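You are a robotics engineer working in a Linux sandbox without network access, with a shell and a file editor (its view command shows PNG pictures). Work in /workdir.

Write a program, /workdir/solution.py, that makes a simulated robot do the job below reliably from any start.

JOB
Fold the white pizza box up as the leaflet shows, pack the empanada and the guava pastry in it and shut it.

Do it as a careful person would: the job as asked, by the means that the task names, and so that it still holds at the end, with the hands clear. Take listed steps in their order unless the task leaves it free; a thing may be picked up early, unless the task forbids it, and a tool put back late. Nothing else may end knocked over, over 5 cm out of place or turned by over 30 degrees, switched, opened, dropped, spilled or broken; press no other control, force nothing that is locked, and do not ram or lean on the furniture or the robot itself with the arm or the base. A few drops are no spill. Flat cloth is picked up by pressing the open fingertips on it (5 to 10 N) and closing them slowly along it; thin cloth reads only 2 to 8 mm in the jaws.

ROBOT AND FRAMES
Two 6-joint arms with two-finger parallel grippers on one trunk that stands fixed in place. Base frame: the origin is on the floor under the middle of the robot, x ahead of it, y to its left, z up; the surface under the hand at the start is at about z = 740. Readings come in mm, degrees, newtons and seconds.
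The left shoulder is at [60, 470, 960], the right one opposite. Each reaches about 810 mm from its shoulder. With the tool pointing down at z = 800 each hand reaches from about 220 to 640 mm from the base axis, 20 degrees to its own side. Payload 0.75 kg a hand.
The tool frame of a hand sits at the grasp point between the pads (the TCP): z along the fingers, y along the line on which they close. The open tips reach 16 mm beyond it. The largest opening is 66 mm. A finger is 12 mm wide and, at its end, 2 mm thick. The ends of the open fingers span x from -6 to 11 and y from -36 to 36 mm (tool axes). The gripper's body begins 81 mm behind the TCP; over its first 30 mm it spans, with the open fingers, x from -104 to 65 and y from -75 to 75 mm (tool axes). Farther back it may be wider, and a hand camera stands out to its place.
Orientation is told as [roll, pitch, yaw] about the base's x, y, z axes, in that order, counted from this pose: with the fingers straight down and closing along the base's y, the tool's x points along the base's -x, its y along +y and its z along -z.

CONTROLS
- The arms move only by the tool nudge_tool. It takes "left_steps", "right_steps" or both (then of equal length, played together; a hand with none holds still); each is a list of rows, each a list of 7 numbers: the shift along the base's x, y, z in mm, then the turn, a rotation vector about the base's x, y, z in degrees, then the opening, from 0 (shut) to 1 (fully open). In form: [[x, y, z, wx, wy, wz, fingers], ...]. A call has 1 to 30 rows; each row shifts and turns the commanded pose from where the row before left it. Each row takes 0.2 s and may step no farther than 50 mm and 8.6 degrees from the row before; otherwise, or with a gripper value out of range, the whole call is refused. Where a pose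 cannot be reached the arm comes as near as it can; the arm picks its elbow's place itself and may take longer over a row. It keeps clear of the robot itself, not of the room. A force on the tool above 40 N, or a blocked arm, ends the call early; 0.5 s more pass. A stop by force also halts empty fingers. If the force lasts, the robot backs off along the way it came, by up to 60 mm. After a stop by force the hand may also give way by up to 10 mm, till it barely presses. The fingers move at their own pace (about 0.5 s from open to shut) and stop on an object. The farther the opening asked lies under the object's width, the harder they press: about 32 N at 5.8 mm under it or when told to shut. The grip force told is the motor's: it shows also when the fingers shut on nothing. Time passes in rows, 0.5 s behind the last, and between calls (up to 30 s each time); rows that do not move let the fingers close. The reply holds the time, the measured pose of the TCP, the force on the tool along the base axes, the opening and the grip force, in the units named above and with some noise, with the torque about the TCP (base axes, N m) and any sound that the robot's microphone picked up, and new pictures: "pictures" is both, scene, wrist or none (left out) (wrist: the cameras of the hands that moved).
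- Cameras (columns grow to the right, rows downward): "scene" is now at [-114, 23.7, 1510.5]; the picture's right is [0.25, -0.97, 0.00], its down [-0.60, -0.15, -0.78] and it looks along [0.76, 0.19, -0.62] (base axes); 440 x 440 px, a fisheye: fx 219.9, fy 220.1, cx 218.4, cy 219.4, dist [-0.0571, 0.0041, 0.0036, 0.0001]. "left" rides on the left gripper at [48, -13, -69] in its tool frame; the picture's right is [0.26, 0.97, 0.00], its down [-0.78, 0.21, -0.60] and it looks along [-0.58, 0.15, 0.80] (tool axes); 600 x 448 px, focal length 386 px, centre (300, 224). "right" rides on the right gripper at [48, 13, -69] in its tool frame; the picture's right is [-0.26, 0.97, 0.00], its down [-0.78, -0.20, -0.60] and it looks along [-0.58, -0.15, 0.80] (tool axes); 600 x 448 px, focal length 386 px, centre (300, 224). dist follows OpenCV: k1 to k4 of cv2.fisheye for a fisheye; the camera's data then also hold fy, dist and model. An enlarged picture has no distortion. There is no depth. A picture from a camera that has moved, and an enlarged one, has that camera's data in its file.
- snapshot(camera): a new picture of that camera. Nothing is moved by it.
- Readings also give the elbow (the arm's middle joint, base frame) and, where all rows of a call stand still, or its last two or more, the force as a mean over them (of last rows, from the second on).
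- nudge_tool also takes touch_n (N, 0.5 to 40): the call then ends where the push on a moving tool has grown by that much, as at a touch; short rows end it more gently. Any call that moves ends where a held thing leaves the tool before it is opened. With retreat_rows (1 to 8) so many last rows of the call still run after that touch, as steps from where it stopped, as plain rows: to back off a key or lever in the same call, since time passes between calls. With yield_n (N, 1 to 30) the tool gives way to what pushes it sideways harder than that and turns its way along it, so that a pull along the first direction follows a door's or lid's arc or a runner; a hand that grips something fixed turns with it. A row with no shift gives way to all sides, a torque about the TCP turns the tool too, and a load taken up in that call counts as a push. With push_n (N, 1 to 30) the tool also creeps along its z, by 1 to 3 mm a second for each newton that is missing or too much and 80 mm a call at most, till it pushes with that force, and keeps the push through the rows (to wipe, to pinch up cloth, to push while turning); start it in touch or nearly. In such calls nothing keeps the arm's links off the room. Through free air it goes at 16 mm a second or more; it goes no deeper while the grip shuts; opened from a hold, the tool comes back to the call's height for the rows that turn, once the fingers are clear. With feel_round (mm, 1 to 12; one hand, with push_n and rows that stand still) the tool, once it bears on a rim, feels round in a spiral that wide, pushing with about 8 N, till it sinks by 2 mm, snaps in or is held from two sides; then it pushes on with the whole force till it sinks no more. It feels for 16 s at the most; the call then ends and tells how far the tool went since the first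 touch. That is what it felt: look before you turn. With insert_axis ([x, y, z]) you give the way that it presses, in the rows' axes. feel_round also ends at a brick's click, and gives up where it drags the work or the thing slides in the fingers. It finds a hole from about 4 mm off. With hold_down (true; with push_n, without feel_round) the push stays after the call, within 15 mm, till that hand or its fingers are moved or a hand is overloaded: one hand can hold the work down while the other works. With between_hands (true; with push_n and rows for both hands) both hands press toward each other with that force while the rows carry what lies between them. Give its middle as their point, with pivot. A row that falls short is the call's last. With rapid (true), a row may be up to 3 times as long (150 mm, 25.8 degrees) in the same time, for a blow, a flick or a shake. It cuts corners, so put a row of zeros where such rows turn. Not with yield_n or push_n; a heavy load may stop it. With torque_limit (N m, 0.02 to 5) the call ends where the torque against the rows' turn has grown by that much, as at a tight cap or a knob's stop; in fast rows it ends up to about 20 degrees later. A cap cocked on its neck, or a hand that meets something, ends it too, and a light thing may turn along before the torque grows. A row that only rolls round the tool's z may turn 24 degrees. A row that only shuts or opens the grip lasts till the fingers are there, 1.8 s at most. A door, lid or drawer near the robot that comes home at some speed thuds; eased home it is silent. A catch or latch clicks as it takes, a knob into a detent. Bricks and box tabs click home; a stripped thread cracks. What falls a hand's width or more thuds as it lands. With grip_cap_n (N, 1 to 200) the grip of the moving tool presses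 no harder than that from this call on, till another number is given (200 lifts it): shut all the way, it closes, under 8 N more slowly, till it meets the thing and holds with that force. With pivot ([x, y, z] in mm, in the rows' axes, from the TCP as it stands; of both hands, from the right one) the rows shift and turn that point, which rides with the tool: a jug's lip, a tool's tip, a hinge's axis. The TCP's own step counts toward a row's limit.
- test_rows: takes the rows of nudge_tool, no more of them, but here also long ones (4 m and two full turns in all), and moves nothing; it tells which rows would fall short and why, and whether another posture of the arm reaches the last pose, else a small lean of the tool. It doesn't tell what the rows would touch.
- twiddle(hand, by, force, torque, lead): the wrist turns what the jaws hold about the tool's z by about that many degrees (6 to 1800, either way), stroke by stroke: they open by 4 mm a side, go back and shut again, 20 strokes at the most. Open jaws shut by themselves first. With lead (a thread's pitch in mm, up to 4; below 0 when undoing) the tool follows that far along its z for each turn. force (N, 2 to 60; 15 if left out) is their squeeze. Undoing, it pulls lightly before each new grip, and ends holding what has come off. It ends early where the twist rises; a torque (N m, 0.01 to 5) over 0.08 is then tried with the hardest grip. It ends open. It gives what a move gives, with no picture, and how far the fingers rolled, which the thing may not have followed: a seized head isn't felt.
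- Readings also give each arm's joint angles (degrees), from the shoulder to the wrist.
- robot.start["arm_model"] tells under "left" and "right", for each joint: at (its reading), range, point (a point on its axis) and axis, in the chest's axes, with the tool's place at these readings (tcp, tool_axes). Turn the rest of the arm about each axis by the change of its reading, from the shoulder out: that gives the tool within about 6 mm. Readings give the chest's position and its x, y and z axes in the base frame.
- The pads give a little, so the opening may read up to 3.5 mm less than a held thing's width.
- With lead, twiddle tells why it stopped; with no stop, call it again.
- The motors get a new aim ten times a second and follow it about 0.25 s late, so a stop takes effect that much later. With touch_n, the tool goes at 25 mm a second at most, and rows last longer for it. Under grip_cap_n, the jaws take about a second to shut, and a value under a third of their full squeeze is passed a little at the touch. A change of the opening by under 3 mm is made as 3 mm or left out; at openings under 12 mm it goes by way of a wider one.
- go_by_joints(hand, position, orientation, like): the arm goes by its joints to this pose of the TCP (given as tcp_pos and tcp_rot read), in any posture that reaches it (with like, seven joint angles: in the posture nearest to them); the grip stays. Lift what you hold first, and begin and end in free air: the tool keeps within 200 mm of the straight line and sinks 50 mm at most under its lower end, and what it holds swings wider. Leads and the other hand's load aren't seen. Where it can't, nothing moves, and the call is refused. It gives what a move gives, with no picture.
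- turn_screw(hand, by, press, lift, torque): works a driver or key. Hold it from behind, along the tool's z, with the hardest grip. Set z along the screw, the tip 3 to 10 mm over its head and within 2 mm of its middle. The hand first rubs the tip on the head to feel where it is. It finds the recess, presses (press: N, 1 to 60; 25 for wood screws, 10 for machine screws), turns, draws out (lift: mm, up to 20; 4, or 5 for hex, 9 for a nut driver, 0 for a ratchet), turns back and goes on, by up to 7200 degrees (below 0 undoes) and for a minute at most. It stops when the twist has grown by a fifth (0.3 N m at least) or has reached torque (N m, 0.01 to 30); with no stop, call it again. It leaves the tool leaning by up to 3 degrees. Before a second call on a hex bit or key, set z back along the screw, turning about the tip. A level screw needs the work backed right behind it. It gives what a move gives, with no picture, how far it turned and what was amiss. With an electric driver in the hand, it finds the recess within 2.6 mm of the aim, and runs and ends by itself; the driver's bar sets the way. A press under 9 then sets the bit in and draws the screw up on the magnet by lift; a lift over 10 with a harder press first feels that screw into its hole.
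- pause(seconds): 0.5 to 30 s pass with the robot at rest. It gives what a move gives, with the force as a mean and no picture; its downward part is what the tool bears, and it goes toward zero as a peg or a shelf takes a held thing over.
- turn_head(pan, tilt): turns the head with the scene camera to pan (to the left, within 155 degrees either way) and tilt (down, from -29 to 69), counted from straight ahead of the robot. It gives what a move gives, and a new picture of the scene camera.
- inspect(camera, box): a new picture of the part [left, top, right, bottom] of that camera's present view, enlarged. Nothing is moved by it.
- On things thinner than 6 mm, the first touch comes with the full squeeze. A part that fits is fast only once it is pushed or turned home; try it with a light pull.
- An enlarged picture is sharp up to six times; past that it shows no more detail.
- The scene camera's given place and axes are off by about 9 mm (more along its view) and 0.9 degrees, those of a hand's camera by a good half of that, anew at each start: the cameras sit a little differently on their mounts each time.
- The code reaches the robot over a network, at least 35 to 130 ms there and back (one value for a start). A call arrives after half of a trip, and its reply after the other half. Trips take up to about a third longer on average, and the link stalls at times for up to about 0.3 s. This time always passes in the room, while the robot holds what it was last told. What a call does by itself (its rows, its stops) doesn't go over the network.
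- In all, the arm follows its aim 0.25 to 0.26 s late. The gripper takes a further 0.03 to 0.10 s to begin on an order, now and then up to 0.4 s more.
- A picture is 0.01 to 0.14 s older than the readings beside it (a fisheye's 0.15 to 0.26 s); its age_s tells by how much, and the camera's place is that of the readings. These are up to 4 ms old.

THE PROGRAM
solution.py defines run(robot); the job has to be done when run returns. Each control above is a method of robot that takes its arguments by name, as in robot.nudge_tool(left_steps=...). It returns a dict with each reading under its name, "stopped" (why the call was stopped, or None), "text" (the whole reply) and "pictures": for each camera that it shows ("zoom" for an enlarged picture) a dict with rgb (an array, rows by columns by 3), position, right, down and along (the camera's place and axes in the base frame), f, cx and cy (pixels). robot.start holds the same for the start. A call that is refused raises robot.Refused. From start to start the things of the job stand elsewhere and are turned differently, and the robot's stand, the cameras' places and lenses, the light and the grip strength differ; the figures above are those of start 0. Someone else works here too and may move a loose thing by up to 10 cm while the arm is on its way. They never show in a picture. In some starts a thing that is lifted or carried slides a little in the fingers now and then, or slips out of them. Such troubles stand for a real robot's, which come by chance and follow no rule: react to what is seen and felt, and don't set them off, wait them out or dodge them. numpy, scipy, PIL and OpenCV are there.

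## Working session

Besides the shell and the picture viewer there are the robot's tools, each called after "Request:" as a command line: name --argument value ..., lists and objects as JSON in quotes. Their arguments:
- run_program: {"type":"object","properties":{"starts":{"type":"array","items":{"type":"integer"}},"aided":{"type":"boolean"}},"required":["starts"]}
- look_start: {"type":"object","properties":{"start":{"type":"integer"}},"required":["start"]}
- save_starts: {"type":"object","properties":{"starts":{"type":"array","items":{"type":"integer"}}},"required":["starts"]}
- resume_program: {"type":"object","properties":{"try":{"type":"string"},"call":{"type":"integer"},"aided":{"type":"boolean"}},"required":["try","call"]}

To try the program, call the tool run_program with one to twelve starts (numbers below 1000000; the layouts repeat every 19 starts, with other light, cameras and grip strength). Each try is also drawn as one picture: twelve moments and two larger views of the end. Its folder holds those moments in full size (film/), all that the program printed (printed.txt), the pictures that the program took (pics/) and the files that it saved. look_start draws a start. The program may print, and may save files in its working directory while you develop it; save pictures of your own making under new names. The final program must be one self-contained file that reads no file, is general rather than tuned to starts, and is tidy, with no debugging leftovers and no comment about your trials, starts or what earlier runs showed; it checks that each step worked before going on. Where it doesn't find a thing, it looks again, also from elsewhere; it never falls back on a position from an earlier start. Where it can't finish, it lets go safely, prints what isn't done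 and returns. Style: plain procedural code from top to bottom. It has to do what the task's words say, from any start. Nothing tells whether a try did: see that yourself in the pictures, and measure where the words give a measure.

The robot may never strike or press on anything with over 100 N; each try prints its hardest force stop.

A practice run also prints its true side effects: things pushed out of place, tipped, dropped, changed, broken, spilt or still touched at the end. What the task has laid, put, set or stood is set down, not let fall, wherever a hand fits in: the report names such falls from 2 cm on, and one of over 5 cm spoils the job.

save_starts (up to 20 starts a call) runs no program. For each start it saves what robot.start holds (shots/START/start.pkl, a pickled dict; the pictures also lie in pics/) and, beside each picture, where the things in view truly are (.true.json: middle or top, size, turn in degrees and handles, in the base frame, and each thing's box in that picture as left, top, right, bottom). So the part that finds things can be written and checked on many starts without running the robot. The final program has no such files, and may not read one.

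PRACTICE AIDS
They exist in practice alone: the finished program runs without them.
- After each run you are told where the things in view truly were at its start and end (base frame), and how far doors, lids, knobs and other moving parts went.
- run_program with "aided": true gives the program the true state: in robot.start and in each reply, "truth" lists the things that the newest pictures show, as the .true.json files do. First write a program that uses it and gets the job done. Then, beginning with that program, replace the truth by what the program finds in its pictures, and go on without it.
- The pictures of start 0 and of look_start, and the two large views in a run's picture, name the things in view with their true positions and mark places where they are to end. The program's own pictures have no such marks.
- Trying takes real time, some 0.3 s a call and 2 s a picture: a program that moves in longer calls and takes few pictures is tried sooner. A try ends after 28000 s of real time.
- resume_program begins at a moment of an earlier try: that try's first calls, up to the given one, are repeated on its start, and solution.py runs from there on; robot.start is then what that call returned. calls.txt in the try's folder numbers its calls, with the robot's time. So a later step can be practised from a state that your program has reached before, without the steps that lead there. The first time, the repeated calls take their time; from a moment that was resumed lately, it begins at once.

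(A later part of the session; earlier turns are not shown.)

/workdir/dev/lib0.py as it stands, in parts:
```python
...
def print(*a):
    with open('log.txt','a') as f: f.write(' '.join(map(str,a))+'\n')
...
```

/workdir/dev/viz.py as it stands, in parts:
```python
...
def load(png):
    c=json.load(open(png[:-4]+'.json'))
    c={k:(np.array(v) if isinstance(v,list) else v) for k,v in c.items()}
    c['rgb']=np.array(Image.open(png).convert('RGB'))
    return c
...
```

```bash
cd /workdir/dev; cat see.py cal.py dry.py m.py l.sh e8.py; cat e5.py e7.py
```

```text
TABLE=740.
CARD=2.9
HALF=[(61,334.5),(72.5,296),(77.5,295.5),(77.5,288),(116.5,273),(116.5,183),(110,170),(101,156.5),(91,146),(85,141.5),(77.5,140),(77.5,134),(81,134),(81,84),(84.5,84),(84.5,138),(117,138),(127.3,118),(127.3,83.5),(129,83.5),(129,-83),(127.3,-83),(127,-123),(116.5,-142),(84.5,-142),(84.5,-83),(82,-83),(82,-134.5),(78.5,-134.5),(75.5,-186),(61.5,-186),(60,-189),(29,-189),(27.5,-186)]
OUTLINE=np.array(HALF+[(-u,v) for u,v in HALF[::-1]])
SLOT=np.array([(26.5,-77),(26.5,-81.5),(63,-81.5),(63,-77)])
def rim(poly,step=4.):
    """Points along a polygon's edges, with the normals that point to the card's side."""
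    P,N=[],[]
    for a,b in zip(poly,np.roll(poly,-1,0)):
        L=np.linalg.norm(b-a); t=(b-a)/max(L,1e-6)
        for s in np.arange(2.5,L-2,step) if L>8 else []:
            P.append([*(a+t*s),CARD]); N.append([t[1],-t[0],0])
    return np.array(P),np.array(N)
RIM_P,RIM_N=(np.vstack(x) for x in zip(rim(OUTLINE),rim(SLOT),rim(SLOT[::-1]*[-1,1])))
RIM_FINE=(abs(abs(RIM_P[:,0])-83)<3)&(abs(RIM_P[:,1])<139)|(abs(RIM_P[:,0])<65)&(abs(RIM_P[:,1]+79)<5)
def placed(box,P):
    return np.asarray(P,float)@rz(box[2]).T+[box[0],box[1],TABLE]
def shifted(c,p,R):
    """The camera after a turn R about its own place and a shift p."""
    return dict(c,position=c['position']+p,right=R@c['right'],down=R@c['down'],along=R@c['along'])
def carried(c,old,new):
    """The camera after the frame that it rides on went from one pose to another."""
    R=new[1]@old[1].T
    return shifted(c,new[0]+R@(c['position']-old[0])-c['position'],R)
HOME_FRAME=(np.zeros(3),np.eye(3))
def take(h,r=None):
    r=r or call('snapshot',camera=h)
    c=carried(r['pictures'][h],read_pose(r,h),HOME_FRAME)
    return dict(c,hand=h,q=ik(h,*read_pose(r,h)))
def true_cam(c,off=None,mount=None):
    if 'hand' not in c:
        m=S.head if mount is None else mount
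        return shifted(c,m[:3],rv(m[3:]))
    a=S.arm[c['hand']]; m=a.mount if mount is None else mount
    return carried(shifted(c,m[:3],rv(m[3:])),HOME_FRAME,fk(c['hand'],c['q']+(a.off if off is None else off)))
def dark_parts(c):
    v=c['rgb'].max(2)
    m=cv2.morphologyEx((v<.36*np.percentile(v,92)).astype(np.uint8),cv2.MORPH_OPEN,np.ones((11,11)))
    return cv2.dilate(m,np.ones((7,7)))
def prepared(c):
    if 'white' not in c:
        b=cv2.GaussianBlur(c['rgb'][...,2].astype(np.float32),(0,0),.8)
        c['white']=b*200/np.percentile(b,92); c['dark']=dark_parts(c)
    return c
def top_view(c,img,xs,ys,z):
    X,Y=np.meshgrid(xs,ys,indexing='ij'); P=np.stack([X,Y,0*X+z],-1)
    uv=project(c,P).astype(np.float32); h,w=img.shape[:2]
    seen=(uv>2).all(-1)&(uv<[w-3,h-3]).all(-1)&((P-c['position'])@c['along']>20)
    return cv2.remap(img,uv[...,0],uv[...,1],cv2.INTER_LINEAR),seen
def match_blank(c,centre,span,yaws):
    """Best place and yaw of the flat blank's outline in a picture, within span of centre."""
    s=3.; n=int((span+350)/s); xs=centre[0]+np.arange(-n,n+1)*s; ys=centre[1]+np.arange(-n,n+1)*s
    white,seen=top_view(c,c['white'],xs,ys,TABLE+CARD); dark,_=top_view(c,c['dark'],xs,ys,TABLE+CARD)
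    good=cv2.erode((seen&(dark==0)).astype(np.uint8),np.ones((5,5)))
    white=cv2.GaussianBlur(white,(0,0),1.)
    g=np.stack(np.gradient(white),-1)*good[...,None]; m=np.linalg.norm(g,axis=-1,keepdims=True)
    g=cv2.GaussianBlur((g*m/(m*m+25)).astype(np.float32),(0,0),1.5)
    best=(-1e9,); k=int(350/s)
    for yaw in yaws:
        T=np.zeros((2*k+1,2*k+1,2),np.float32); ij=np.round((RIM_P[~RIM_FINE]@rz(yaw).T)[:,:2]/s).astype(int)+k
        np.add.at(T,(ij[:,0],ij[:,1]),(RIM_N[~RIM_FINE]@rz(yaw).T)[:,:2])
        score=cv2.matchTemplate(g,T,cv2.TM_CCORR); i,j=np.unravel_index(score.argmax(),score.shape)
        best=max(best,(float(score[i,j]),xs[i+k],ys[j+k],yaw))
    return np.array(best[1:]),best[0]
def find_edges(c,X,N,T,w,img=None,least=10):
    """For model points X (tangent T, brighter toward N) the nearest edge in the picture, within w pixels."""
    uv=project(c,X); t=project(c,X+T)-uv; n=np.c_[t[:,1],-t[:,0]]/(np.linalg.norm(t,axis=1)[:,None]+1e-9)
    n*=np.where(((project(c,X+N)-uv)*n).sum(1)<0,-1,1)[:,None]
    s=np.arange(-w-1,w+1.1,.5); Q=uv[:,None]+n[:,None]*s[None,:,None]; at=[Q[...,1],Q[...,0]]
    v=map_coordinates(c['white'] if img is None else img,at,order=1,cval=np.nan)
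    bad=np.isnan(v)|(map_coordinates(c['dark'],at,order=0,cval=1)>0 if img is None else False)
    g=np.where(bad[:,4:]|bad[:,:-4],0,v[:,4:]-v[:,:-4]); s=s[2:-2]; i=np.arange(len(g))
    k=np.clip((g*np.exp(-.5*(s/w)**2)).argmax(1),1,len(s)-2)
    seen=~bad[:,len(s)//2+2]&((X-c['position'])@c['along']>30)
    off=s[k]+np.clip(.25*(g[i,k-1]-g[i,k+1])/np.minimum(g[i,k-1]-2*g[i,k]+g[i,k+1],-1e-6),-.5,.5)
    return uv+n*off[:,None],n,seen&(g[i,k]>least),seen
def misfit(c,X,uv,n): return ((project(c,X)-uv)*n).sum(1)
def trace_blank(c,box,wide=True,widths=(24,16,10,6,4,3)):
    """Lays the outline on a picture; gives the edge points that agree with it, and their share of those in view."""
    X=placed(box,RIM_P); N=RIM_N@rz(box[2]).T; T=np.cross(N,[0,0,1]); x=np.zeros(6)
    if wide:
        found,_=match_blank(c,box[:2],60,box[2]+np.arange(-10,10.1,2))
        c=carried(c,(placed(found,[0,0,0]),rz(found[2])),(placed(box,[0,0,0]),rz(box[2])))
    for w in widths:
        uv,n,ok,seen=find_edges(shifted(c,x[:3],rv(x[3:])),X,N,T,w); ok&=~RIM_FINE|(w<7)
        x=least_squares(lambda y:np.r_[misfit(shifted(c,y[:3],rv(y[3:])),X[ok],uv[ok],n[ok]),y[:3]/20,y[3:]/4],x,loss='cauchy',f_scale=max(.7,w/6),max_nfev=15).x
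    ok&=abs(misfit(shifted(c,x[:3],rv(x[3:])),X,uv,n))<1.5
    return (RIM_P[ok],uv[ok],n[ok]),ok.sum()/max(seen.sum(),150)
def finger_edges():
    X,N,T=[],[],[]
    for s in(-1,1):
        a,b=np.array([-1.53,33*s,16]),np.array([8.29,33*s,16])
        for p,d,n in((a,b-a,[0,0,1]),(a,[-10.5,2.8*s,-30],[-1,0,0]),(b+[0,2*s,0],[4.5,9.4*s,-22],[.3,s,.5])):
            for f in np.linspace(.15,.9,12): X.append(p+f*np.array(d)); N.append(n); T.append(np.array(d)/np.linalg.norm(d))
    return np.array(X),np.array(N,float),np.array(T)
def fit_mount(views):
    """How a hand's camera sits on its mount, from the open fingers, which stand still in all its pictures."""
    c=views[0]; X,N,T=finger_edges()
    img=cv2.GaussianBlur(np.mean([v['rgb'].mean(2) for v in views],0).astype(np.float32),(0,0),.8)
    img=np.sqrt(img/np.percentile(img,90))*200; best=None
    for z in(-8,0,8):
        x=np.array([0,0,z,0,0,0.])
        for w in(60,45,30,18,10,5,3):
            uv,n,ok,_=find_edges(shifted(c,x[:3],rv(x[3:])),X,N,T,w,img,8)
            x=least_squares(lambda y:np.r_[misfit(shifted(c,y[:3],rv(y[3:])),X[ok],uv[ok],n[ok]),y[:3]/8,y[3:]/.6*(1+w/4)],x,loss='soft_l1',f_scale=max(.5,w/10)).x
        good=(ok&(abs(misfit(shifted(c,x[:3],rv(x[3:])),X,uv,n))<1)).mean()
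        if best is None or good>best[1]: best=(x,good)
        if good>.9: break
    return best
TYPICAL=np.array([40,22,95,5,62,-20.])
def adjust(views):
    """Joint offsets, camera mounts and the blank's place that explain all traced outlines at once."""
    hands=list(SIDE); X=finger_edges()[0][[0,11,36,47]]
    def unpack(x): return x[:3],x[3:9],{h:(x[9+12*i:15+12*i],x[15+12*i:21+12*i]) for i,h in enumerate(hands)}
    def tips(c,m): return (X-c['position']-m[:3])@rv(m[3:])
    first={v['hand']:v for v in views if 'hand' in v}
    def residuals(x):
        box,head,arms=unpack(x); out=[head[:3]/7,head[3:]/.7]
        for v in views:
            cam=true_cam(v,*arms[v['hand']]) if 'hand' in v else true_cam(v,mount=head)
            P,uv,n=v['edges']; out.append(misfit(cam,placed(box,P),uv,n)*.3)
        for h,(off,m) in arms.items():
            out+=[off/[2,1.5,2,4,3,4.],m[3:]/.35,jac(h,TYPICAL)[:3]@np.radians(off)/4]
            out.append((tips(first[h],m)-tips(first[h],S.arm[h].by_fingers)).ravel()/.25 if h in first else m[:3])
        return np.concatenate(out)
    x=least_squares(residuals,np.r_[S.box,S.head,*[np.r_[S.arm[h].off,S.arm[h].mount] for h in hands]],max_nfev=12)
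    S.box,S.head,arms=unpack(x.x)
    for h in hands: S.arm[h].off,S.arm[h].mount=arms[h]
    return np.sqrt(np.mean(x.fun**2))/.3
def upright(lean,toward,roll): return rv(rz(toward)@[0,-lean,0])@rz(roll)@DOWN
def set_box(box):
    S.box=np.array(box,float); S.c=placed(S.box,[0,0,0]); S.B=rz(S.box[2])
def free(p,R,g=1.): return (np.array(p,float),R,g,np.zeros(3),np.zeros(3))
def view_pose(h,P,R,d):
    s=SIDE[h]; p=P-R@(np.array([-.58,-.15*s,.8])*d+[48,13*s,-69]); home=np.array([60,-470*s,0])
    while reach(h,p,R)>555: p=p+5*np.r_[(home-p)[:2],0]/np.linalg.norm((home-p)[:2])
    return free(p,R)
def calibrate():
    set_box([380,90,0]); S.head=np.zeros(6)
    for h,s in SIDE.items(): jump(h,[300,-430*s,1000],rz(50*s)@DOWN)
    head(10,55)
    sc=prepared(zoom([380,70,TABLE],95))
    box,score=match_blank(sc,(380,90),220,np.arange(-60,61,3)); set_box(box)
    sc['edges'],share=trace_blank(sc,S.box); views=[sc]; log('blank',box,score,share)
    for i,(lean,toward,roll,d,v) in enumerate(((5,90,75,330,0),(12,150,35,270,-10),(15,20,110,280,20))):
        r=go(pictures='wrist',step=40,turn=7.5,rest=1,**{h:view_pose(h,W(0,50-s*(70+v),0),upright(lean,toward*s,roll*s),d) for h,s in SIDE.items()})
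        for h,a in S.arm.items():
            v=prepared(take(h,r)); views.append(v)
            if i!=1: a.mount,good=fit_mount([v for v in views if v.get('hand')==h]); a.by_fingers=a.mount; log(h,'mount',a.mount,good)
            v['edges'],v['share']=trace_blank(true_cam(v),S.box,i==0,(24,16,10,6,4,3)); log(h,'%.2f'%v['share'],len(v['edges'][0]))
            a.goal=fk(h,ik(h,*a.goal)-a.off)
        rms=adjust([v for v in views if v.get('share',1)>.7]); set_box(S.box)
        for h,a in S.arm.items(): a.goal=fk(h,ik(h,*a.goal)+a.off); log(h,a.off,a.mount)
        log('rms',rms,S.box,S.head)
"""usage: dry.py [stand_x] ; runs solution.py's dry(robot) with a fake robot and reports reach, joints and clearances"""
import sys,numpy as np,importlib.util,os
from scipy.spatial import cKDTree
os.chdir('/tmp')
spec=importlib.util.spec_from_file_location('sol','/workdir/solution.py'); M=importlib.util.module_from_spec(spec); spec.loader.exec_module(M)
S=M.S; STAND=float(sys.argv[1]) if len(sys.argv)>1 else 515
def box(x,y,z,s=9):
    g=[np.linspace(a,b,max(2,int((b-a)/s)+1)) for a,b in(x,y,z)]
    P=np.stack(np.meshgrid(*g),-1).reshape(-1,3)
    return P[((P==P.min(0))|(P==P.max(0))).any(1)]
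def hand(h,g):
    s=M.SIDE[h]; w=33*g; F=[]
    for k in(-1,1):
        for z,x0,x1,t in((16,-1.5,8.3,2),(5,-5,10,6.5),(-6,-9,13,11),(-20,-14,15,17),(-40,-20,18,26),(-60,-25,20,35),(-80,-28,20,42)):
            F+=[(x,k*(w+y),z) for x in(x0,(x0+x1)/2,x1) for y in(0,t/2,t)]
    return np.vstack([F,box((-32,30),(-60,60),(-106,-81)),box((-24,24),(-75,75),(-104,-81)),box((-104,-58),(-21,21),(-125,-88)),box((-60,-30),(-12,12),(-135,-110)),box((36,65),(13*s-12,13*s+12),(-100,-62)),box((-30,30),(-30,30),(-215,-111),14)])
def cloud(h,p,R,g):
    q=M.ik(h,p,R); P=M.chain(h,q)[0]
    ring=np.vstack([np.eye(3),-np.eye(3)])*28
    arm=(np.linspace(P[2],P[3],12)[:,None]+ring).reshape(-1,3)
    return np.vstack([hand(h,g)@R.T+p,arm]),q
T=[0]
def inside(poly,Q):
    import cv2
    return np.array([cv2.pointPolygonTest(np.array(poly,np.float32),(float(x),float(y)),False)>=0 for x,y in Q])
FLAT={}
for k,(_,_,_,poly) in M.PANELS.items():
    p=np.array(poly); Q=np.stack(np.meshgrid(*[np.linspace(a,b,int((b-a)/3)+2) for a,b in zip(p.min(0),p.max(0))]),-1).reshape(-1,2)
    FLAT[k]=np.c_[Q[inside(poly,Q)],np.full(inside(poly,Q).sum(),1.45)]
def dense(h,g):
    Z=np.arange(-10,-81,-3.); F=[]
    x0,x1,t=(np.interp(-Z,[-16,-5,6,20,40,60,80],v) for v in([-1.5,-5,-9,-14,-20,-25,-28],[8.3,10,13,15,18,20,20],[2,6.5,11,17,26,35,42]))
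    for k in(-1,1):
        for i,z in enumerate(Z): F+=[(x,k*(33*g+y),z) for x in np.linspace(x0[i],x1[i],6) for y in(0,t[i]/2,t[i])]
    return np.vstack([F,hand(h,g)[126:]])
def near_card(h,p,R,g):
    A=getattr(S,'folds',None)
    if A is None: return 999,''
    P=((dense(h,g)@R.T+p)-S.c)@S.B; tree=cKDTree(P); best=(999,'')
    for k in getattr(S,'watch',FLAT):
        Rk,t=M.panel_pose(k,A); best=min(best,(tree.query(FLAT[k]@Rk.T+t,distance_upper_bound=40)[0].min()-1.5,k))
    return best
def check(tag,way):
    n=len(next(iter(way.values()))); rep={h:dict(reach=0,plate=999,stand=999,low=999,q=[],card=(999,'')) for h in way}; gap=999
    for i in range(n):
        C={}
        for h,a in S.arm.items():
            p,R,g=way[h][i][:3] if h in way else (*a.goal,a.grip)
            C[h],q=cloud(h,p,R,g)
            if h in way:
                r=rep[h]; P=C[h]; r['reach']=max(r['reach'],M.reach(h,p,R)); r['q'].append(q)
                r['plate']=min(r['plate'],np.hypot(np.maximum(P[:,0]-184,0),np.maximum(P[:,2]-833,0)).min())
                k=P[:,2]<1015; r['stand']=min(r['stand'],(STAND+.3*(P[k,2]-740)-P[k,0]).min() if k.any() else 999)
                r['card']=min(r['card'],near_card(h,p,R,g)); r['low']=min(r['low'],P[126:,2].min()-740)
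        gap=min(gap,cKDTree(C['left']).query(C['right'])[0].min())
    out=f'{T[0]:5.1f} {tag:7s} n{n:<3d} gap{gap:4.0f}{"!" if gap<15 else " "}'
    for h,r in rep.items():
        q=np.array(r['q']); bad=(abs(np.diff(q,axis=0)).max() if n>1 else 0)>25 or abs(q[:,5]).max()>170 or abs(q[:,3]).max()>170 or q[:,4].max()>125 or q[:,4].min()<12
        out+=f" | {h[0]} r{r['reach']:.0f}{'!' if r['reach']>592 else ''} pl{r['plate']:.0f}{'!' if r['plate']<6 else ''} st{r['stand']:.0f}{'!' if r['stand']<6 else ''} lo{r['low']:.0f} {r['card'][1]}{r['card'][0]:.0f}{'!' if r['card'][0]<3 else ''} q{np.round(q[-1]).astype(int)}{'!' if bad else ''}"
    if '!' in out or len(sys.argv)>2: print(out)
M.DRY=check; M.log=lambda *a:None; M.save=lambda *a:None; M.show=lambda *a:None; M.angles=lambda r:None
def call(name,**kw):
    S.n+=1
    if name=='nudge_tool': T[0]+=.6+.2*len(kw.get('left_steps') or kw['right_steps'])
    for h,a in S.arm.items(): a.q=M.ik(h,*a.goal)-a.off
    return dict(stopped=None,text='')
M.call=call; S.ang=__import__("collections").defaultdict(lambda:2.5); M.truth_box=lambda *a,**k:None; M.shots=lambda *a:None
M.run(type('R',(),{'start':{}})); print('time',T[0])
import sys,glob
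sys.path.insert(0,'/workdir/dev')
from viz import *
import argparse
a=argparse.ArgumentParser(); a.add_argument('run',nargs='?',default='last'); a.add_argument('-p',default='*'); a.add_argument('-c',type=int,default=3); a.add_argument('-w',type=int,default=500); a.add_argument('-a',type=int,default=1); a.add_argument('-b',type=int,default=9999); a.add_argument('-s',type=int,default=1)
a=a.parse_args()
run=sorted(glob.glob('/workdir/runs/*'))[-1] if a.run=='last' else sorted(glob.glob('/workdir/runs/'+a.run+'*'))[-1]
fs=[f for f in sorted(glob.glob(run+'/pics/*'+a.p+'*.png')) if a.a<=int(os.path.basename(f).split('_')[0])<=a.b][::a.s]
print(run,len(fs))
montage(fs,'/workdir/pics/m.png',a.c,a.w)
#!/bin/bash
r=$(ls -d /workdir/runs/${1}* | tail -1); echo $r; cut -c1-260 $r/log.txt | sed -z 's/\n     >/ >/g'; cat $r/printed.txt | tail -8
def main(robot):
    import time
    init(robot); t0=time.time()
    b=things(robot.start)['white pizza box']
    calibrate()
    log('EST',S.box,'TRUE',b['centre'],b['yaw'],'t',S.r['t'],'real',t0,time.time())
    save()
def run(robot):
    init(robot); calibrate()
    RR=aim(38,75,90)
    go('pre',right=at((20,0,40),RR,1),left=at((-140,60,90),aim(20,0,-90),1,-1))
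    go('hold',right=[at((20,0,6),RR,1),at((20,0,4),RR,1,push=(0,-5,-18))],step=10)
    save('a')
    for lean in (20,45):
        RL=aim(lean,0,-90)
        go('pre',left=at((-135,30,15),RL,1,-1))
        go('dn',left=[at((-135,30,3),RL,1,-1),at((-135,30,0),RL,1,-1,push=(0,0,-1))],step=5,pictures='wrist')
        arc=[at((-81.5-47*np.cos(np.radians(a)),30,47*np.sin(np.radians(a))),RL,1,-1,push=(6,0,0)) for a in (0,0,12,30,50)]
        go('arc',left=arc,pictures='wrist')
        zoom(W(-80,30,20))
        if things(S.r)['white pizza box left side']['now']>5: break
        go('up',left=at((-135,30,50),RL,1,-1))
    save('b')
def trial(l0,l1,f,give):
    log('=== lean',l0,l1,'f',f,give)
    truth_box()
    pl,d=blade(180,90,-5); h='left'
    place=lambda *a,lean=l0,**k: pl(*a,lean=lean,**k)
    go('',left=[raised('left',25),place(140,25),place(138,12)],step=35,turn=8)
    go('land',step=10,left=[place(138,4),place(138,.5,0,-3)])
    go('push',n=3,left=place(129,.5,-8,-2))
    edge,z0=tip(h)@d,tip(h)[2]
    arc=curve(place,edge-47.5)
    for a in(4,8,12,16,22,30):
        go('a%d'%a,n=2,left=arc(a,47.5-give*min(1,a/12)**.7,f,0,lean=l1))
        if a>7 and S.ang['LS']<2: break
    go('out',n=2,left=place(140,20))
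    return S.ang['LS']>3
def main(robot):
    restore(robot,'025',24)
    go('',left=raised('left',75),right=at((5,-110,60),tilted(0,36)),step=35,turn=8); truth_box()
    go('h',left=[blade(180,90,-5)[0](138,z,lean=6) for z in(75,20)],step=35,turn=8); go('h',right=hold("right",5,-42,22,30,tilted(0,36)),step=35,turn=8)
    for x in((6,3,10,3),(6,2,12,5),(6,0,14,7)):
        if trial(*x): break
```

```bash
cd /workdir; ls runs | tail -8; dev/l.sh 058 | tail -40; echo ----; dev/l.sh 057 | head -120; ls runs/057_start9 runs/057_start9/pics
```

```text
051_start9
052_start9
053_start9
054_start9
055_start9
056_start9
057_start9
058_start9
/workdir/runs/058_start9
TRUE [331.8 113.4   1.4] 5
96 pre l at 1.1,343.2,20.5 err 1.1,0.2,0.5 F 1,-0,3 w66/0 r269 
96 pre r at -1.4,-15.4,2.8 err -1.4,-1.4,-0.1 F -4,-7,27 w0/26 r551  > box=(336,113,741,1,0)
97 land l at -0.9,343.2,0.6 err -0.9,0.2,0.1 F 1,2,9 w66/0 r267 
98 push l at 0.3,337.9,1.5 err 0.3,5.4,0.6 F -5,16,2 w66/0 r268 
99 lift l at 0.9,240.1,141.1 err 0.9,2.6,-0.2 F 2,4,5 w66/0 r281  > BW=1.5 LID=29 FLAP=76
100 grip l at 0.2,237.9,141.6 err 0.2,0.5,0.3 F -1,0,0 w0/25 r282  > BW=0.0 LID=6.4 FLAP=40
CRASH Exception('LID failed') [('run', 177), ('main', 516), ('raise_lid', 469), ('need', 175)]
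----
/workdir/runs/057_start9
TRUE [331.8 113.4   1.4] 5
96 pre l at 0.7,343.7,20.6 err 0.7,0.7,0.6 F 2,1,2 w66/0 r268 
96 pre r at -2.0,-15.2,2.7 err -2.0,-1.2,-0.2 F -4,-7,27 w0/26 r551  > box=(335,113,741,1,0)
97 land l at 0.3,343.0,0.5 err 0.3,-0.0,0.0 F 2,2,13 w66/0 r267 
98 push l at -0.5,338.0,1.1 err -0.5,5.5,0.3 F -5,15,3 w66/0 r268 
99 lift l at -0.2,294.6,116.4 err -0.2,-1.4,0.6 F 0,1,-7 w66/0 r288  > BW=10 LID=26 FLAP=3.0
100 lift l at -0.2,-28.2,187.4 err -0.2,1.0,-2.5 F -6,10,-1 w23/0 r500  > BW=0.0 LID=17 FLAP=1.2 box=(336,114,741,1,0)
102 back l at 0.6,227.0,182.6 err 0.6,-0.3,2.0 F 9,-3,1 w60/0 r334 
104 pre l at 125.5,337.5,62.8 err -2.2,0.3,-2.4 F -11,-5,4 w66/0 r505 
105 in l at 100.4,256.7,46.8 err 6.9,9.2,9.8 F 10,8,2 w66/0 r457 
106 grip l at 99.8,255.9,46.7 err 6.3,8.3,9.7 F -3,7,16 w2/33 r457  > LID=20 RW=2.0
107 twist l at 79.5,253.2,55.7 err 4.8,10.4,3.6 F 5,13,2 w2/33 r330  > LID=16 RW=99 box=(337,113,741,0,0)
108 back l at 93.9,253.9,50.8 err 7.2,10.2,1.3 F 1,8,7 w2/33 r402  > LID=15 RW=57
109 open l at 85.2,244.7,48.2 err -1.5,1.1,-1.3 F 2,0,1 w16/0 r400  > LID=17 RW=50
110 out l at 103.6,324.8,101.1 err -2.7,-0.1,-3.3 F -1,-1,-6 w16/0 r434  > LID=18
   text: ["left hand out of reach, approached as far as the arm can: row 13 (row 13: the arm would meet the robot's body; short by 33.0 mm and 7.0 degrees)"]
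111 pre l at -80.2,334.5,108.5 err 0.0,0.0,0.0 F 3,2,3 w66/0 r228 
   text: ["left hand out of reach, approached as far as the arm can: row 1 (row 1: the arm would meet the robot's body; short by 28.0 mm and 4.0 degrees)"]
112 in l at -80.5,334.4,108.2 err 0.0,0.0,0.0 F 4,2,3 w66/0 r227 
   text: ["left hand out of reach, approached as far as the arm can: row 1 (row 1: the arm would meet the robot's body; short by 27.0 mm and 4.0 degrees)"]
113 grip l at -80.6,334.5,107.8 err 0.0,0.0,0.0 F 2,3,1 w0/26 r228 
   text: ["left hand out of reach, approached as far as the arm can: row 1 (row 1: the arm would meet the robot's body; short by 26.0 mm and 8.0 degrees)"]
114 twist l at -80.7,334.3,107.8 err 0.0,0.0,0.0 F 2,4,1 w0/26 r227 
   text: ["left hand out of reach, approached as far as the arm can: row 1 (row 1: the arm would meet the robot's body; short by 10.0 mm and 8.0 degrees)"]
115 back l at -80.8,334.2,107.8 err 0.0,0.0,0.0 F 2,2,1 w0/26 r227 
   text: ["left hand out of reach, approached as far as the arm can: row 1 (row 1: the arm would meet the robot's body; short by 11.0 mm and 6.0 degrees)"]
116 open l at -81.0,334.0,107.8 err 0.0,0.0,0.0 F 3,3,1 w16/0 r227 
   text: ["left hand out of reach, approached as far as the arm can: row 1 (row 1: the arm would meet the robot's body; short by 2.0 mm and 6.0 degrees)"]
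117 out l at -81.2,333.8,107.6 err 0.0,0.0,0.0 F 2,3,2 w16/0 r227 
119 pre l at -2.5,351.6,69.8 err -2.5,-2.8,-0.7 F -5,-3,5 w66/0 r339 
120 in l at -1.5,296.5,51.7 err -1.5,-0.6,-0.9 F 3,3,2 w66/0 r318 
121 grip l at -1.4,295.0,51.2 err -1.4,-2.2,-1.3 F 2,-2,0 w2/33 r318  > LID=17 FLAP=-0.5
122 twist l at -1.0,294.4,24.9 err -1.0,3.5,-1.4 F -7,9,4 w2/33 r316  > LID=6.4 FLAP=112
123 back l at -0.3,298.6,38.1 err -0.3,1.9,-2.0 F -1,5,4 w2/33 r266  > LID=11 FLAP=56
124 open l at -1.2,295.4,39.1 err -1.2,-1.3,-1.0 F 0,-0,-4 w20/0 r267  > LID=13
125 out l at -1.7,323.5,103.5 err -1.7,-0.7,-0.9 F -0,1,-7 w20/0 r280 
127 pre l at -0.7,216.0,120.5 err -0.7,-0.6,-0.2 F 2,-2,4 w66/0 r360 
128 down l at -3.1,262.4,3.0 err -3.1,-0.6,0.1 F -1,-1,32 w65/0 r281  > LID=-0.0
129 fold l at -2.6,265.4,2.8 err -2.6,2.4,-0.1 F -8,7,20 w31/0 r331  > FLAP=118
130 flat l at -2.5,272.1,4.0 err -2.5,9.1,1.1 F -8,13,26 w10/17 r346  > FLAP=160
132 open l at -2.3,267.7,3.3 err -2.3,4.7,0.4 F 4,4,10 w51/0 r283  > FLAP=95
133 off l at -2.0,226.5,175.0 err -2.0,-1.9,-1.5 F -0,1,-6 w52/0 r372  > LID=4.4
134 pre l at 42.9,180.6,86.6 err -1.6,-0.4,-2.1 F 2,-2,4 w66/0 r423 
135 down l at 41.9,215.0,3.0 err -2.6,0.0,0.1 F 0,0,24 w66/0 r355  > LID=0.0 RW=50
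136 fold l at 45.9,215.6,3.4 err 1.4,0.6,0.5 F 4,-0,17 w31/0 r294  > RW=113 box=(338,113,741,0,0)
137 flat l at 50.3,215.0,5.0 err 5.8,0.0,2.1 F 13,-3,12 w11/17 r279  > RW=153 box=(337,114,741,1,0)
139 open l at 44.0,213.4,3.5 err -0.5,-1.6,0.6 F -9,4,19 w52/0 r347  > RW=91
140 off l at 42.1,189.4,147.4 err -2.4,-0.2,-0.8 F 0,1,-5 w52/0 r419  > LID=4.5
141 pre l at -46.1,180.6,87.8 err -1.6,-0.4,-0.9 F 3,-1,4 w66/0 r346 
142 down l at -46.5,214.3,2.9 err -2.0,-0.7,-0.0 F 1,-1,36 w64/0 r261  > LID=0.1
143 fold l at -48.7,213.0,3.0 err -4.2,-2.0,0.1 F -8,2,20 w30/0 r351  > box=(336,114,741,1,0)
144 flat l at -53.2,213.3,4.0 err -8.7,-1.7,1.1 F -15,1,24 w9/0 r373 
   text: ['stopped in row 6 (left hand): the force on the tool passed its limit at 41 N (the readings are from after the stop); the commanded pose is now the measured one']
146 open l at -47.5,214.4,3.2 err 0.0,0.0,0.0 F -7,3,2 w46/0 r319 STOP > box=(337,114,741,1,0)
CRASH Exception('stopped') [('run', 177), ('main', 520), ('press_flat', 509), ('go', 126)]
runs/057_start9:
calls.txt
film
film.png
log.txt
pics
printed.txt
solution.py
st_100.pkl
st_101.pkl
st_102.pkl
st_103.pkl
st_104.pkl
st_105.pkl
st_106.pkl
st_107.pkl
st_108.pkl
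st_109.pkl
st_110.pkl
st_111.pkl
st_112.pkl
st_113.pkl
st_114.pkl
st_115.pkl
st_116.pkl
st_117.pkl
st_118.pkl
st_119.pkl
st_120.pkl
st_121.pkl
st_122.pkl
st_123.pkl
st_124.pkl
st_125.pkl
st_126.pkl
st_127.pkl
st_128.pkl
st_129.pkl
st_130.pkl
st_131.pkl
st_132.pkl
st_133.pkl
st_134.pkl
st_135.pkl
st_136.pkl
st_137.pkl
st_138.pkl
st_139.pkl
st_140.pkl
st_141.pkl
st_142.pkl
st_143.pkl
st_144.pkl
st_145.pkl
st_146.pkl
st_95.pkl
st_96.pkl
st_97.pkl
st_98.pkl
st_99.pkl

runs/057_start9/pics:
131_scene.json
131_scene.png
140_zoom.json
140_zoom.png
157_zoom.json
157_zoom.png
166_zoom.json
166_zoom.png
```

View /workdir/runs/057_start9/film.png

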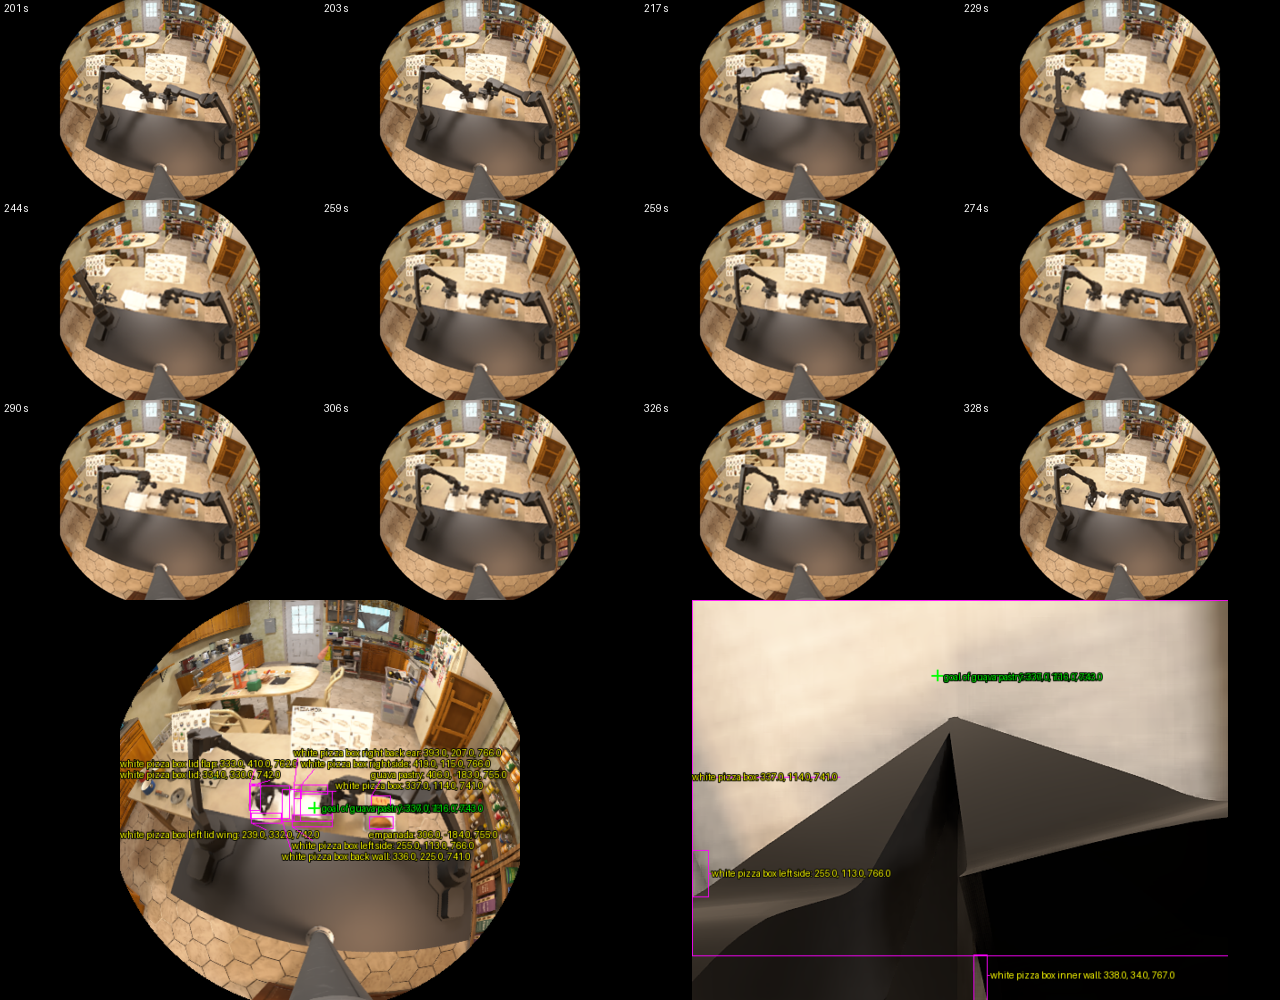

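```bash
cd /workdir; ls pics | head -50; cat runs/057_start9/printed.txt | tail; cat shots/9/pics/*scene.true.json | python3 -c "
import json,sys
for t in json.load(sys.stdin): print(t)
" | cut -c1-330
```

```text
all_scene.png
m.png
time_s
things
```

```bash
cd /workdir; ls shots/9/pics; cat shots/9/pics/*scene.true.json | python3 -c "
import json,sys
for t in json.load(sys.stdin)['things']: print(t)
" | cut -c1-420; ls runs/001*/pics runs/002*/pics | head -40; cat dev/viz.py
```

```text
000_left.json
000_left.png
000_left.true.json
000_right.json
000_right.png
000_right.true.json
000_scene.json
000_scene.png
000_scene.true.json
{'name': 'white pizza box', 'centre': [366.0, 150.0, 741.0], 'size': [163.0, 173.0, 3.0], 'yaw': -13.0, 'tilt': 0, 'foot_top_z': [740.0, 743.0], 'box': [146, 207, 194, 244]}
{'name': 'empanada', 'centre': [306.0, -184.0, 755.0], 'size': [110.0, 56.0, 22.0], 'yaw': -84.0, 'tilt': 0, 'foot_top_z': [744.0, 766.0], 'box': [242, 223, 267, 237]}
{'name': 'white pizza box inside', 'top': [367.0, 152.0, 743.0], 'size': [136.0, 136.0], 'yaw': -13.0}
{'name': 'guava pastry', 'centre': [406.0, -183.0, 755.0], 'size': [90.0, 52.0, 23.0], 'yaw': -94.0, 'tilt': 0, 'foot_top_z': [744.0, 767.0], 'box': [237, 203, 260, 215]}
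{'name': 'small baking sheet', 'centre': [356.0, -184.0, 744.0], 'size': [150.0, 220.0, 8.0], 'yaw': -90.0, 'tilt': 0, 'foot_top_z': [740.0, 748.0], 'box': [229, 199, 273, 245]}
{'name': 'white pizza box inner wall', 'centre': [330.0, -11.0, 741.0], 'handles': [[326.0, -26.0, 741.0]], 'moves': 'turns', 'axis': [-0.98, 0.22, 0.0], 'pivot': [335.0, 13.0, 741.0], 'now': 0.0, 'shut_open': [90.0, 0.0], 'box': [201, 213, 217, 247]}
{'name': 'white pizza box wall top', 'centre': [336.0, 16.0, 741.0], 'moves': 'turns', 'axis': [-0.98, 0.22, 0.0], 'pivot': [337.0, 19.0, 741.0], 'now': -0.0, 'shut_open': [90.0, 0.0]}
{'name': 'white pizza box front wall', 'centre': [342.0, 42.0, 741.0], 'moves': 'turns', 'axis': [-0.98, 0.22, 0.0], 'pivot': [347.0, 66.0, 741.0], 'now': -0.0, 'shut_open': [90.0, 0.0], 'box': [187, 211, 206, 247]}
{'name': 'white pizza box right front ear', 'centre': [444.0, 17.0, 741.0], 'handles': [[435.0, -4.0, 741.0]], 'moves': 'turns', 'axis': [-0.98, 0.22, 0.0], 'pivot': [452.0, 46.0, 741.0], 'now': -0.0, 'shut_open': [90.0, 0.0], 'box': [194, 203, 209, 211]}
{'name': 'white pizza box left side', 'centre': [263.0, 174.0, 741.0], 'moves': 'turns', 'axis': [0.22, 0.98, 0.0], 'pivot': [287.0, 169.0, 741.0], 'now': 0.0, 'shut_open': [90.0, 0.0], 'box': [143, 239, 186, 256]}
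{'name': 'white pizza box left front ear', 'centre': [239.0, 64.0, 741.0], 'handles': [[243.0, 40.0, 741.0]], 'moves': 'turns', 'axis': [-0.98, 0.22, 0.0], 'pivot': [244.0, 93.0, 741.0], 'now': -0.0, 'shut_open': [90.0, 0.0], 'box': [183, 245, 201, 255]}
{'name': 'white pizza box back wall', 'centre': [391.0, 258.0, 741.0], 'moves': 'turns', 'axis': [0.98, -0.22, 0.0], 'pivot': [386.0, 235.0, 741.0], 'now': -0.0, 'shut_open': [90.0, 0.0], 'box': [136, 206, 156, 239]}
{'name': 'white pizza box right side', 'centre': [469.0, 127.0, 741.0], 'moves': 'turns', 'axis': [-0.22, -0.98, 0.0], 'pivot': [446.0, 132.0, 741.0], 'now': 0.0, 'shut_open': [90.0, 0.0], 'box': [157, 198, 197, 211]}
{'name': 'white pizza box left back ear', 'centre': [288.0, 281.0, 741.0], 'handles': [[302.0, 299.0, 741.0]], 'moves': 'turns', 'axis': [0.98, -0.22, 0.0], 'pivot': [281.0, 255.0, 741.0], 'now': 0.0, 'shut_open': [90.0, 0.0], 'box': [132, 237, 147, 248]}
{'name': 'white pizza box right back ear', 'centre': [494.0, 235.0, 741.0], 'handles': [[494.0, 255.0, 741.0]], 'moves': 'turns', 'axis': [0.98, -0.22, 0.0], 'pivot': [488.0, 208.0, 741.0], 'now': 0.0, 'shut_open': [90.0, 0.0], 'box': [146, 198, 160, 206]}
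{'name': 'white pizza box lid', 'centre': [414.0, 361.0, 741.0], 'moves': 'turns', 'axis': [0.98, -0.22, 0.0], 'pivot': [396.0, 282.0, 741.0], 'now': 0.0, 'shut_open': [90.0, 0.0], 'box': [105, 202, 146, 236]}
runs/002_start0/pics:
000_left.json
000_left.png
000_right.json
000_right.png
000_scene.json
000_scene.png
002_scene.json
002_scene.png
003_zoom.json
003_zoom.png
004_zoom.json
004_zoom.png
005_zoom.json
005_zoom.png
006_zoom.json
006_zoom.png
007_zoom.json
007_zoom.png
008_zoom.json
008_zoom.png
import json,pickle,glob,os
import numpy as np, cv2
from PIL import Image, ImageDraw
def load(png):
    c=json.load(open(png[:-4]+'.json'))
    c={k:(np.array(v) if isinstance(v,list) else v) for k,v in c.items()}
    c['rgb']=np.array(Image.open(png).convert('RGB'))
    return c
def project(c,P):
    d=np.asarray(P,float)-c['position']
    x,y,z=d@c['right'],d@c['down'],d@c['along']
    if c.get('model')=='fisheye':
        r=np.hypot(x,y)+1e-9; th=np.arctan2(r,z); k=c['dist']
        td=th*(1+k[0]*th**2+k[1]*th**4+k[2]*th**6+k[3]*th**8)
        return np.stack([c['cx']+c['f']*td*x/r,c['cy']+c['fy']*td*y/r],-1)
    z=np.maximum(z,1e-3)
    return np.stack([c['cx']+c['f']*x/z,c['cy']+c['f']*y/z],-1)
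def top(c,x0,x1,y0,y1,s,z=742):
    xs=np.arange(x1,x0,-s); ys=np.arange(y1,y0,-s)
    X,Y=np.meshgrid(xs,ys,indexing='ij')
    uv=project(c,np.stack([X,Y,np.full_like(X,z,dtype=float)],-1)).astype(np.float32)
    return cv2.remap(c['rgb'],uv[...,0],uv[...,1],cv2.INTER_CUBIC)
def montage(fs,out,cols=3,w=640,labels=None):
    ims=[Image.open(f).convert('RGB') if isinstance(f,str) else Image.fromarray(f) for f in fs]
    ims=[im.resize((w,int(im.height*w/im.width)),Image.LANCZOS) for im in ims]
    h=max(i.height for i in ims)
    W=Image.new('RGB',(w*cols,h*((len(ims)+cols-1)//cols)))
    d=ImageDraw.Draw(W)
    for i,im in enumerate(ims):
        W.paste(im,((i%cols)*w,(i//cols)*h))
        t=labels[i] if labels else (os.path.basename(fs[i]) if isinstance(fs[i],str) else str(i))
        d.rectangle([(i%cols)*w,(i//cols)*h,(i%cols)*w+7*len(t)+4,(i//cols)*h+12],fill=(0,0,0))
        d.text(((i%cols)*w+2,(i//cols)*h),t,fill=(255,255,0))
    W.save(out)ls: cannot access 'runs/001*/pics': No such file or directory
```

```bash
cd /workdir; python3 dev/m.py 002 -p zoom -c 3 -w 420
```

```text
/workdir/runs/002_start0 6
```

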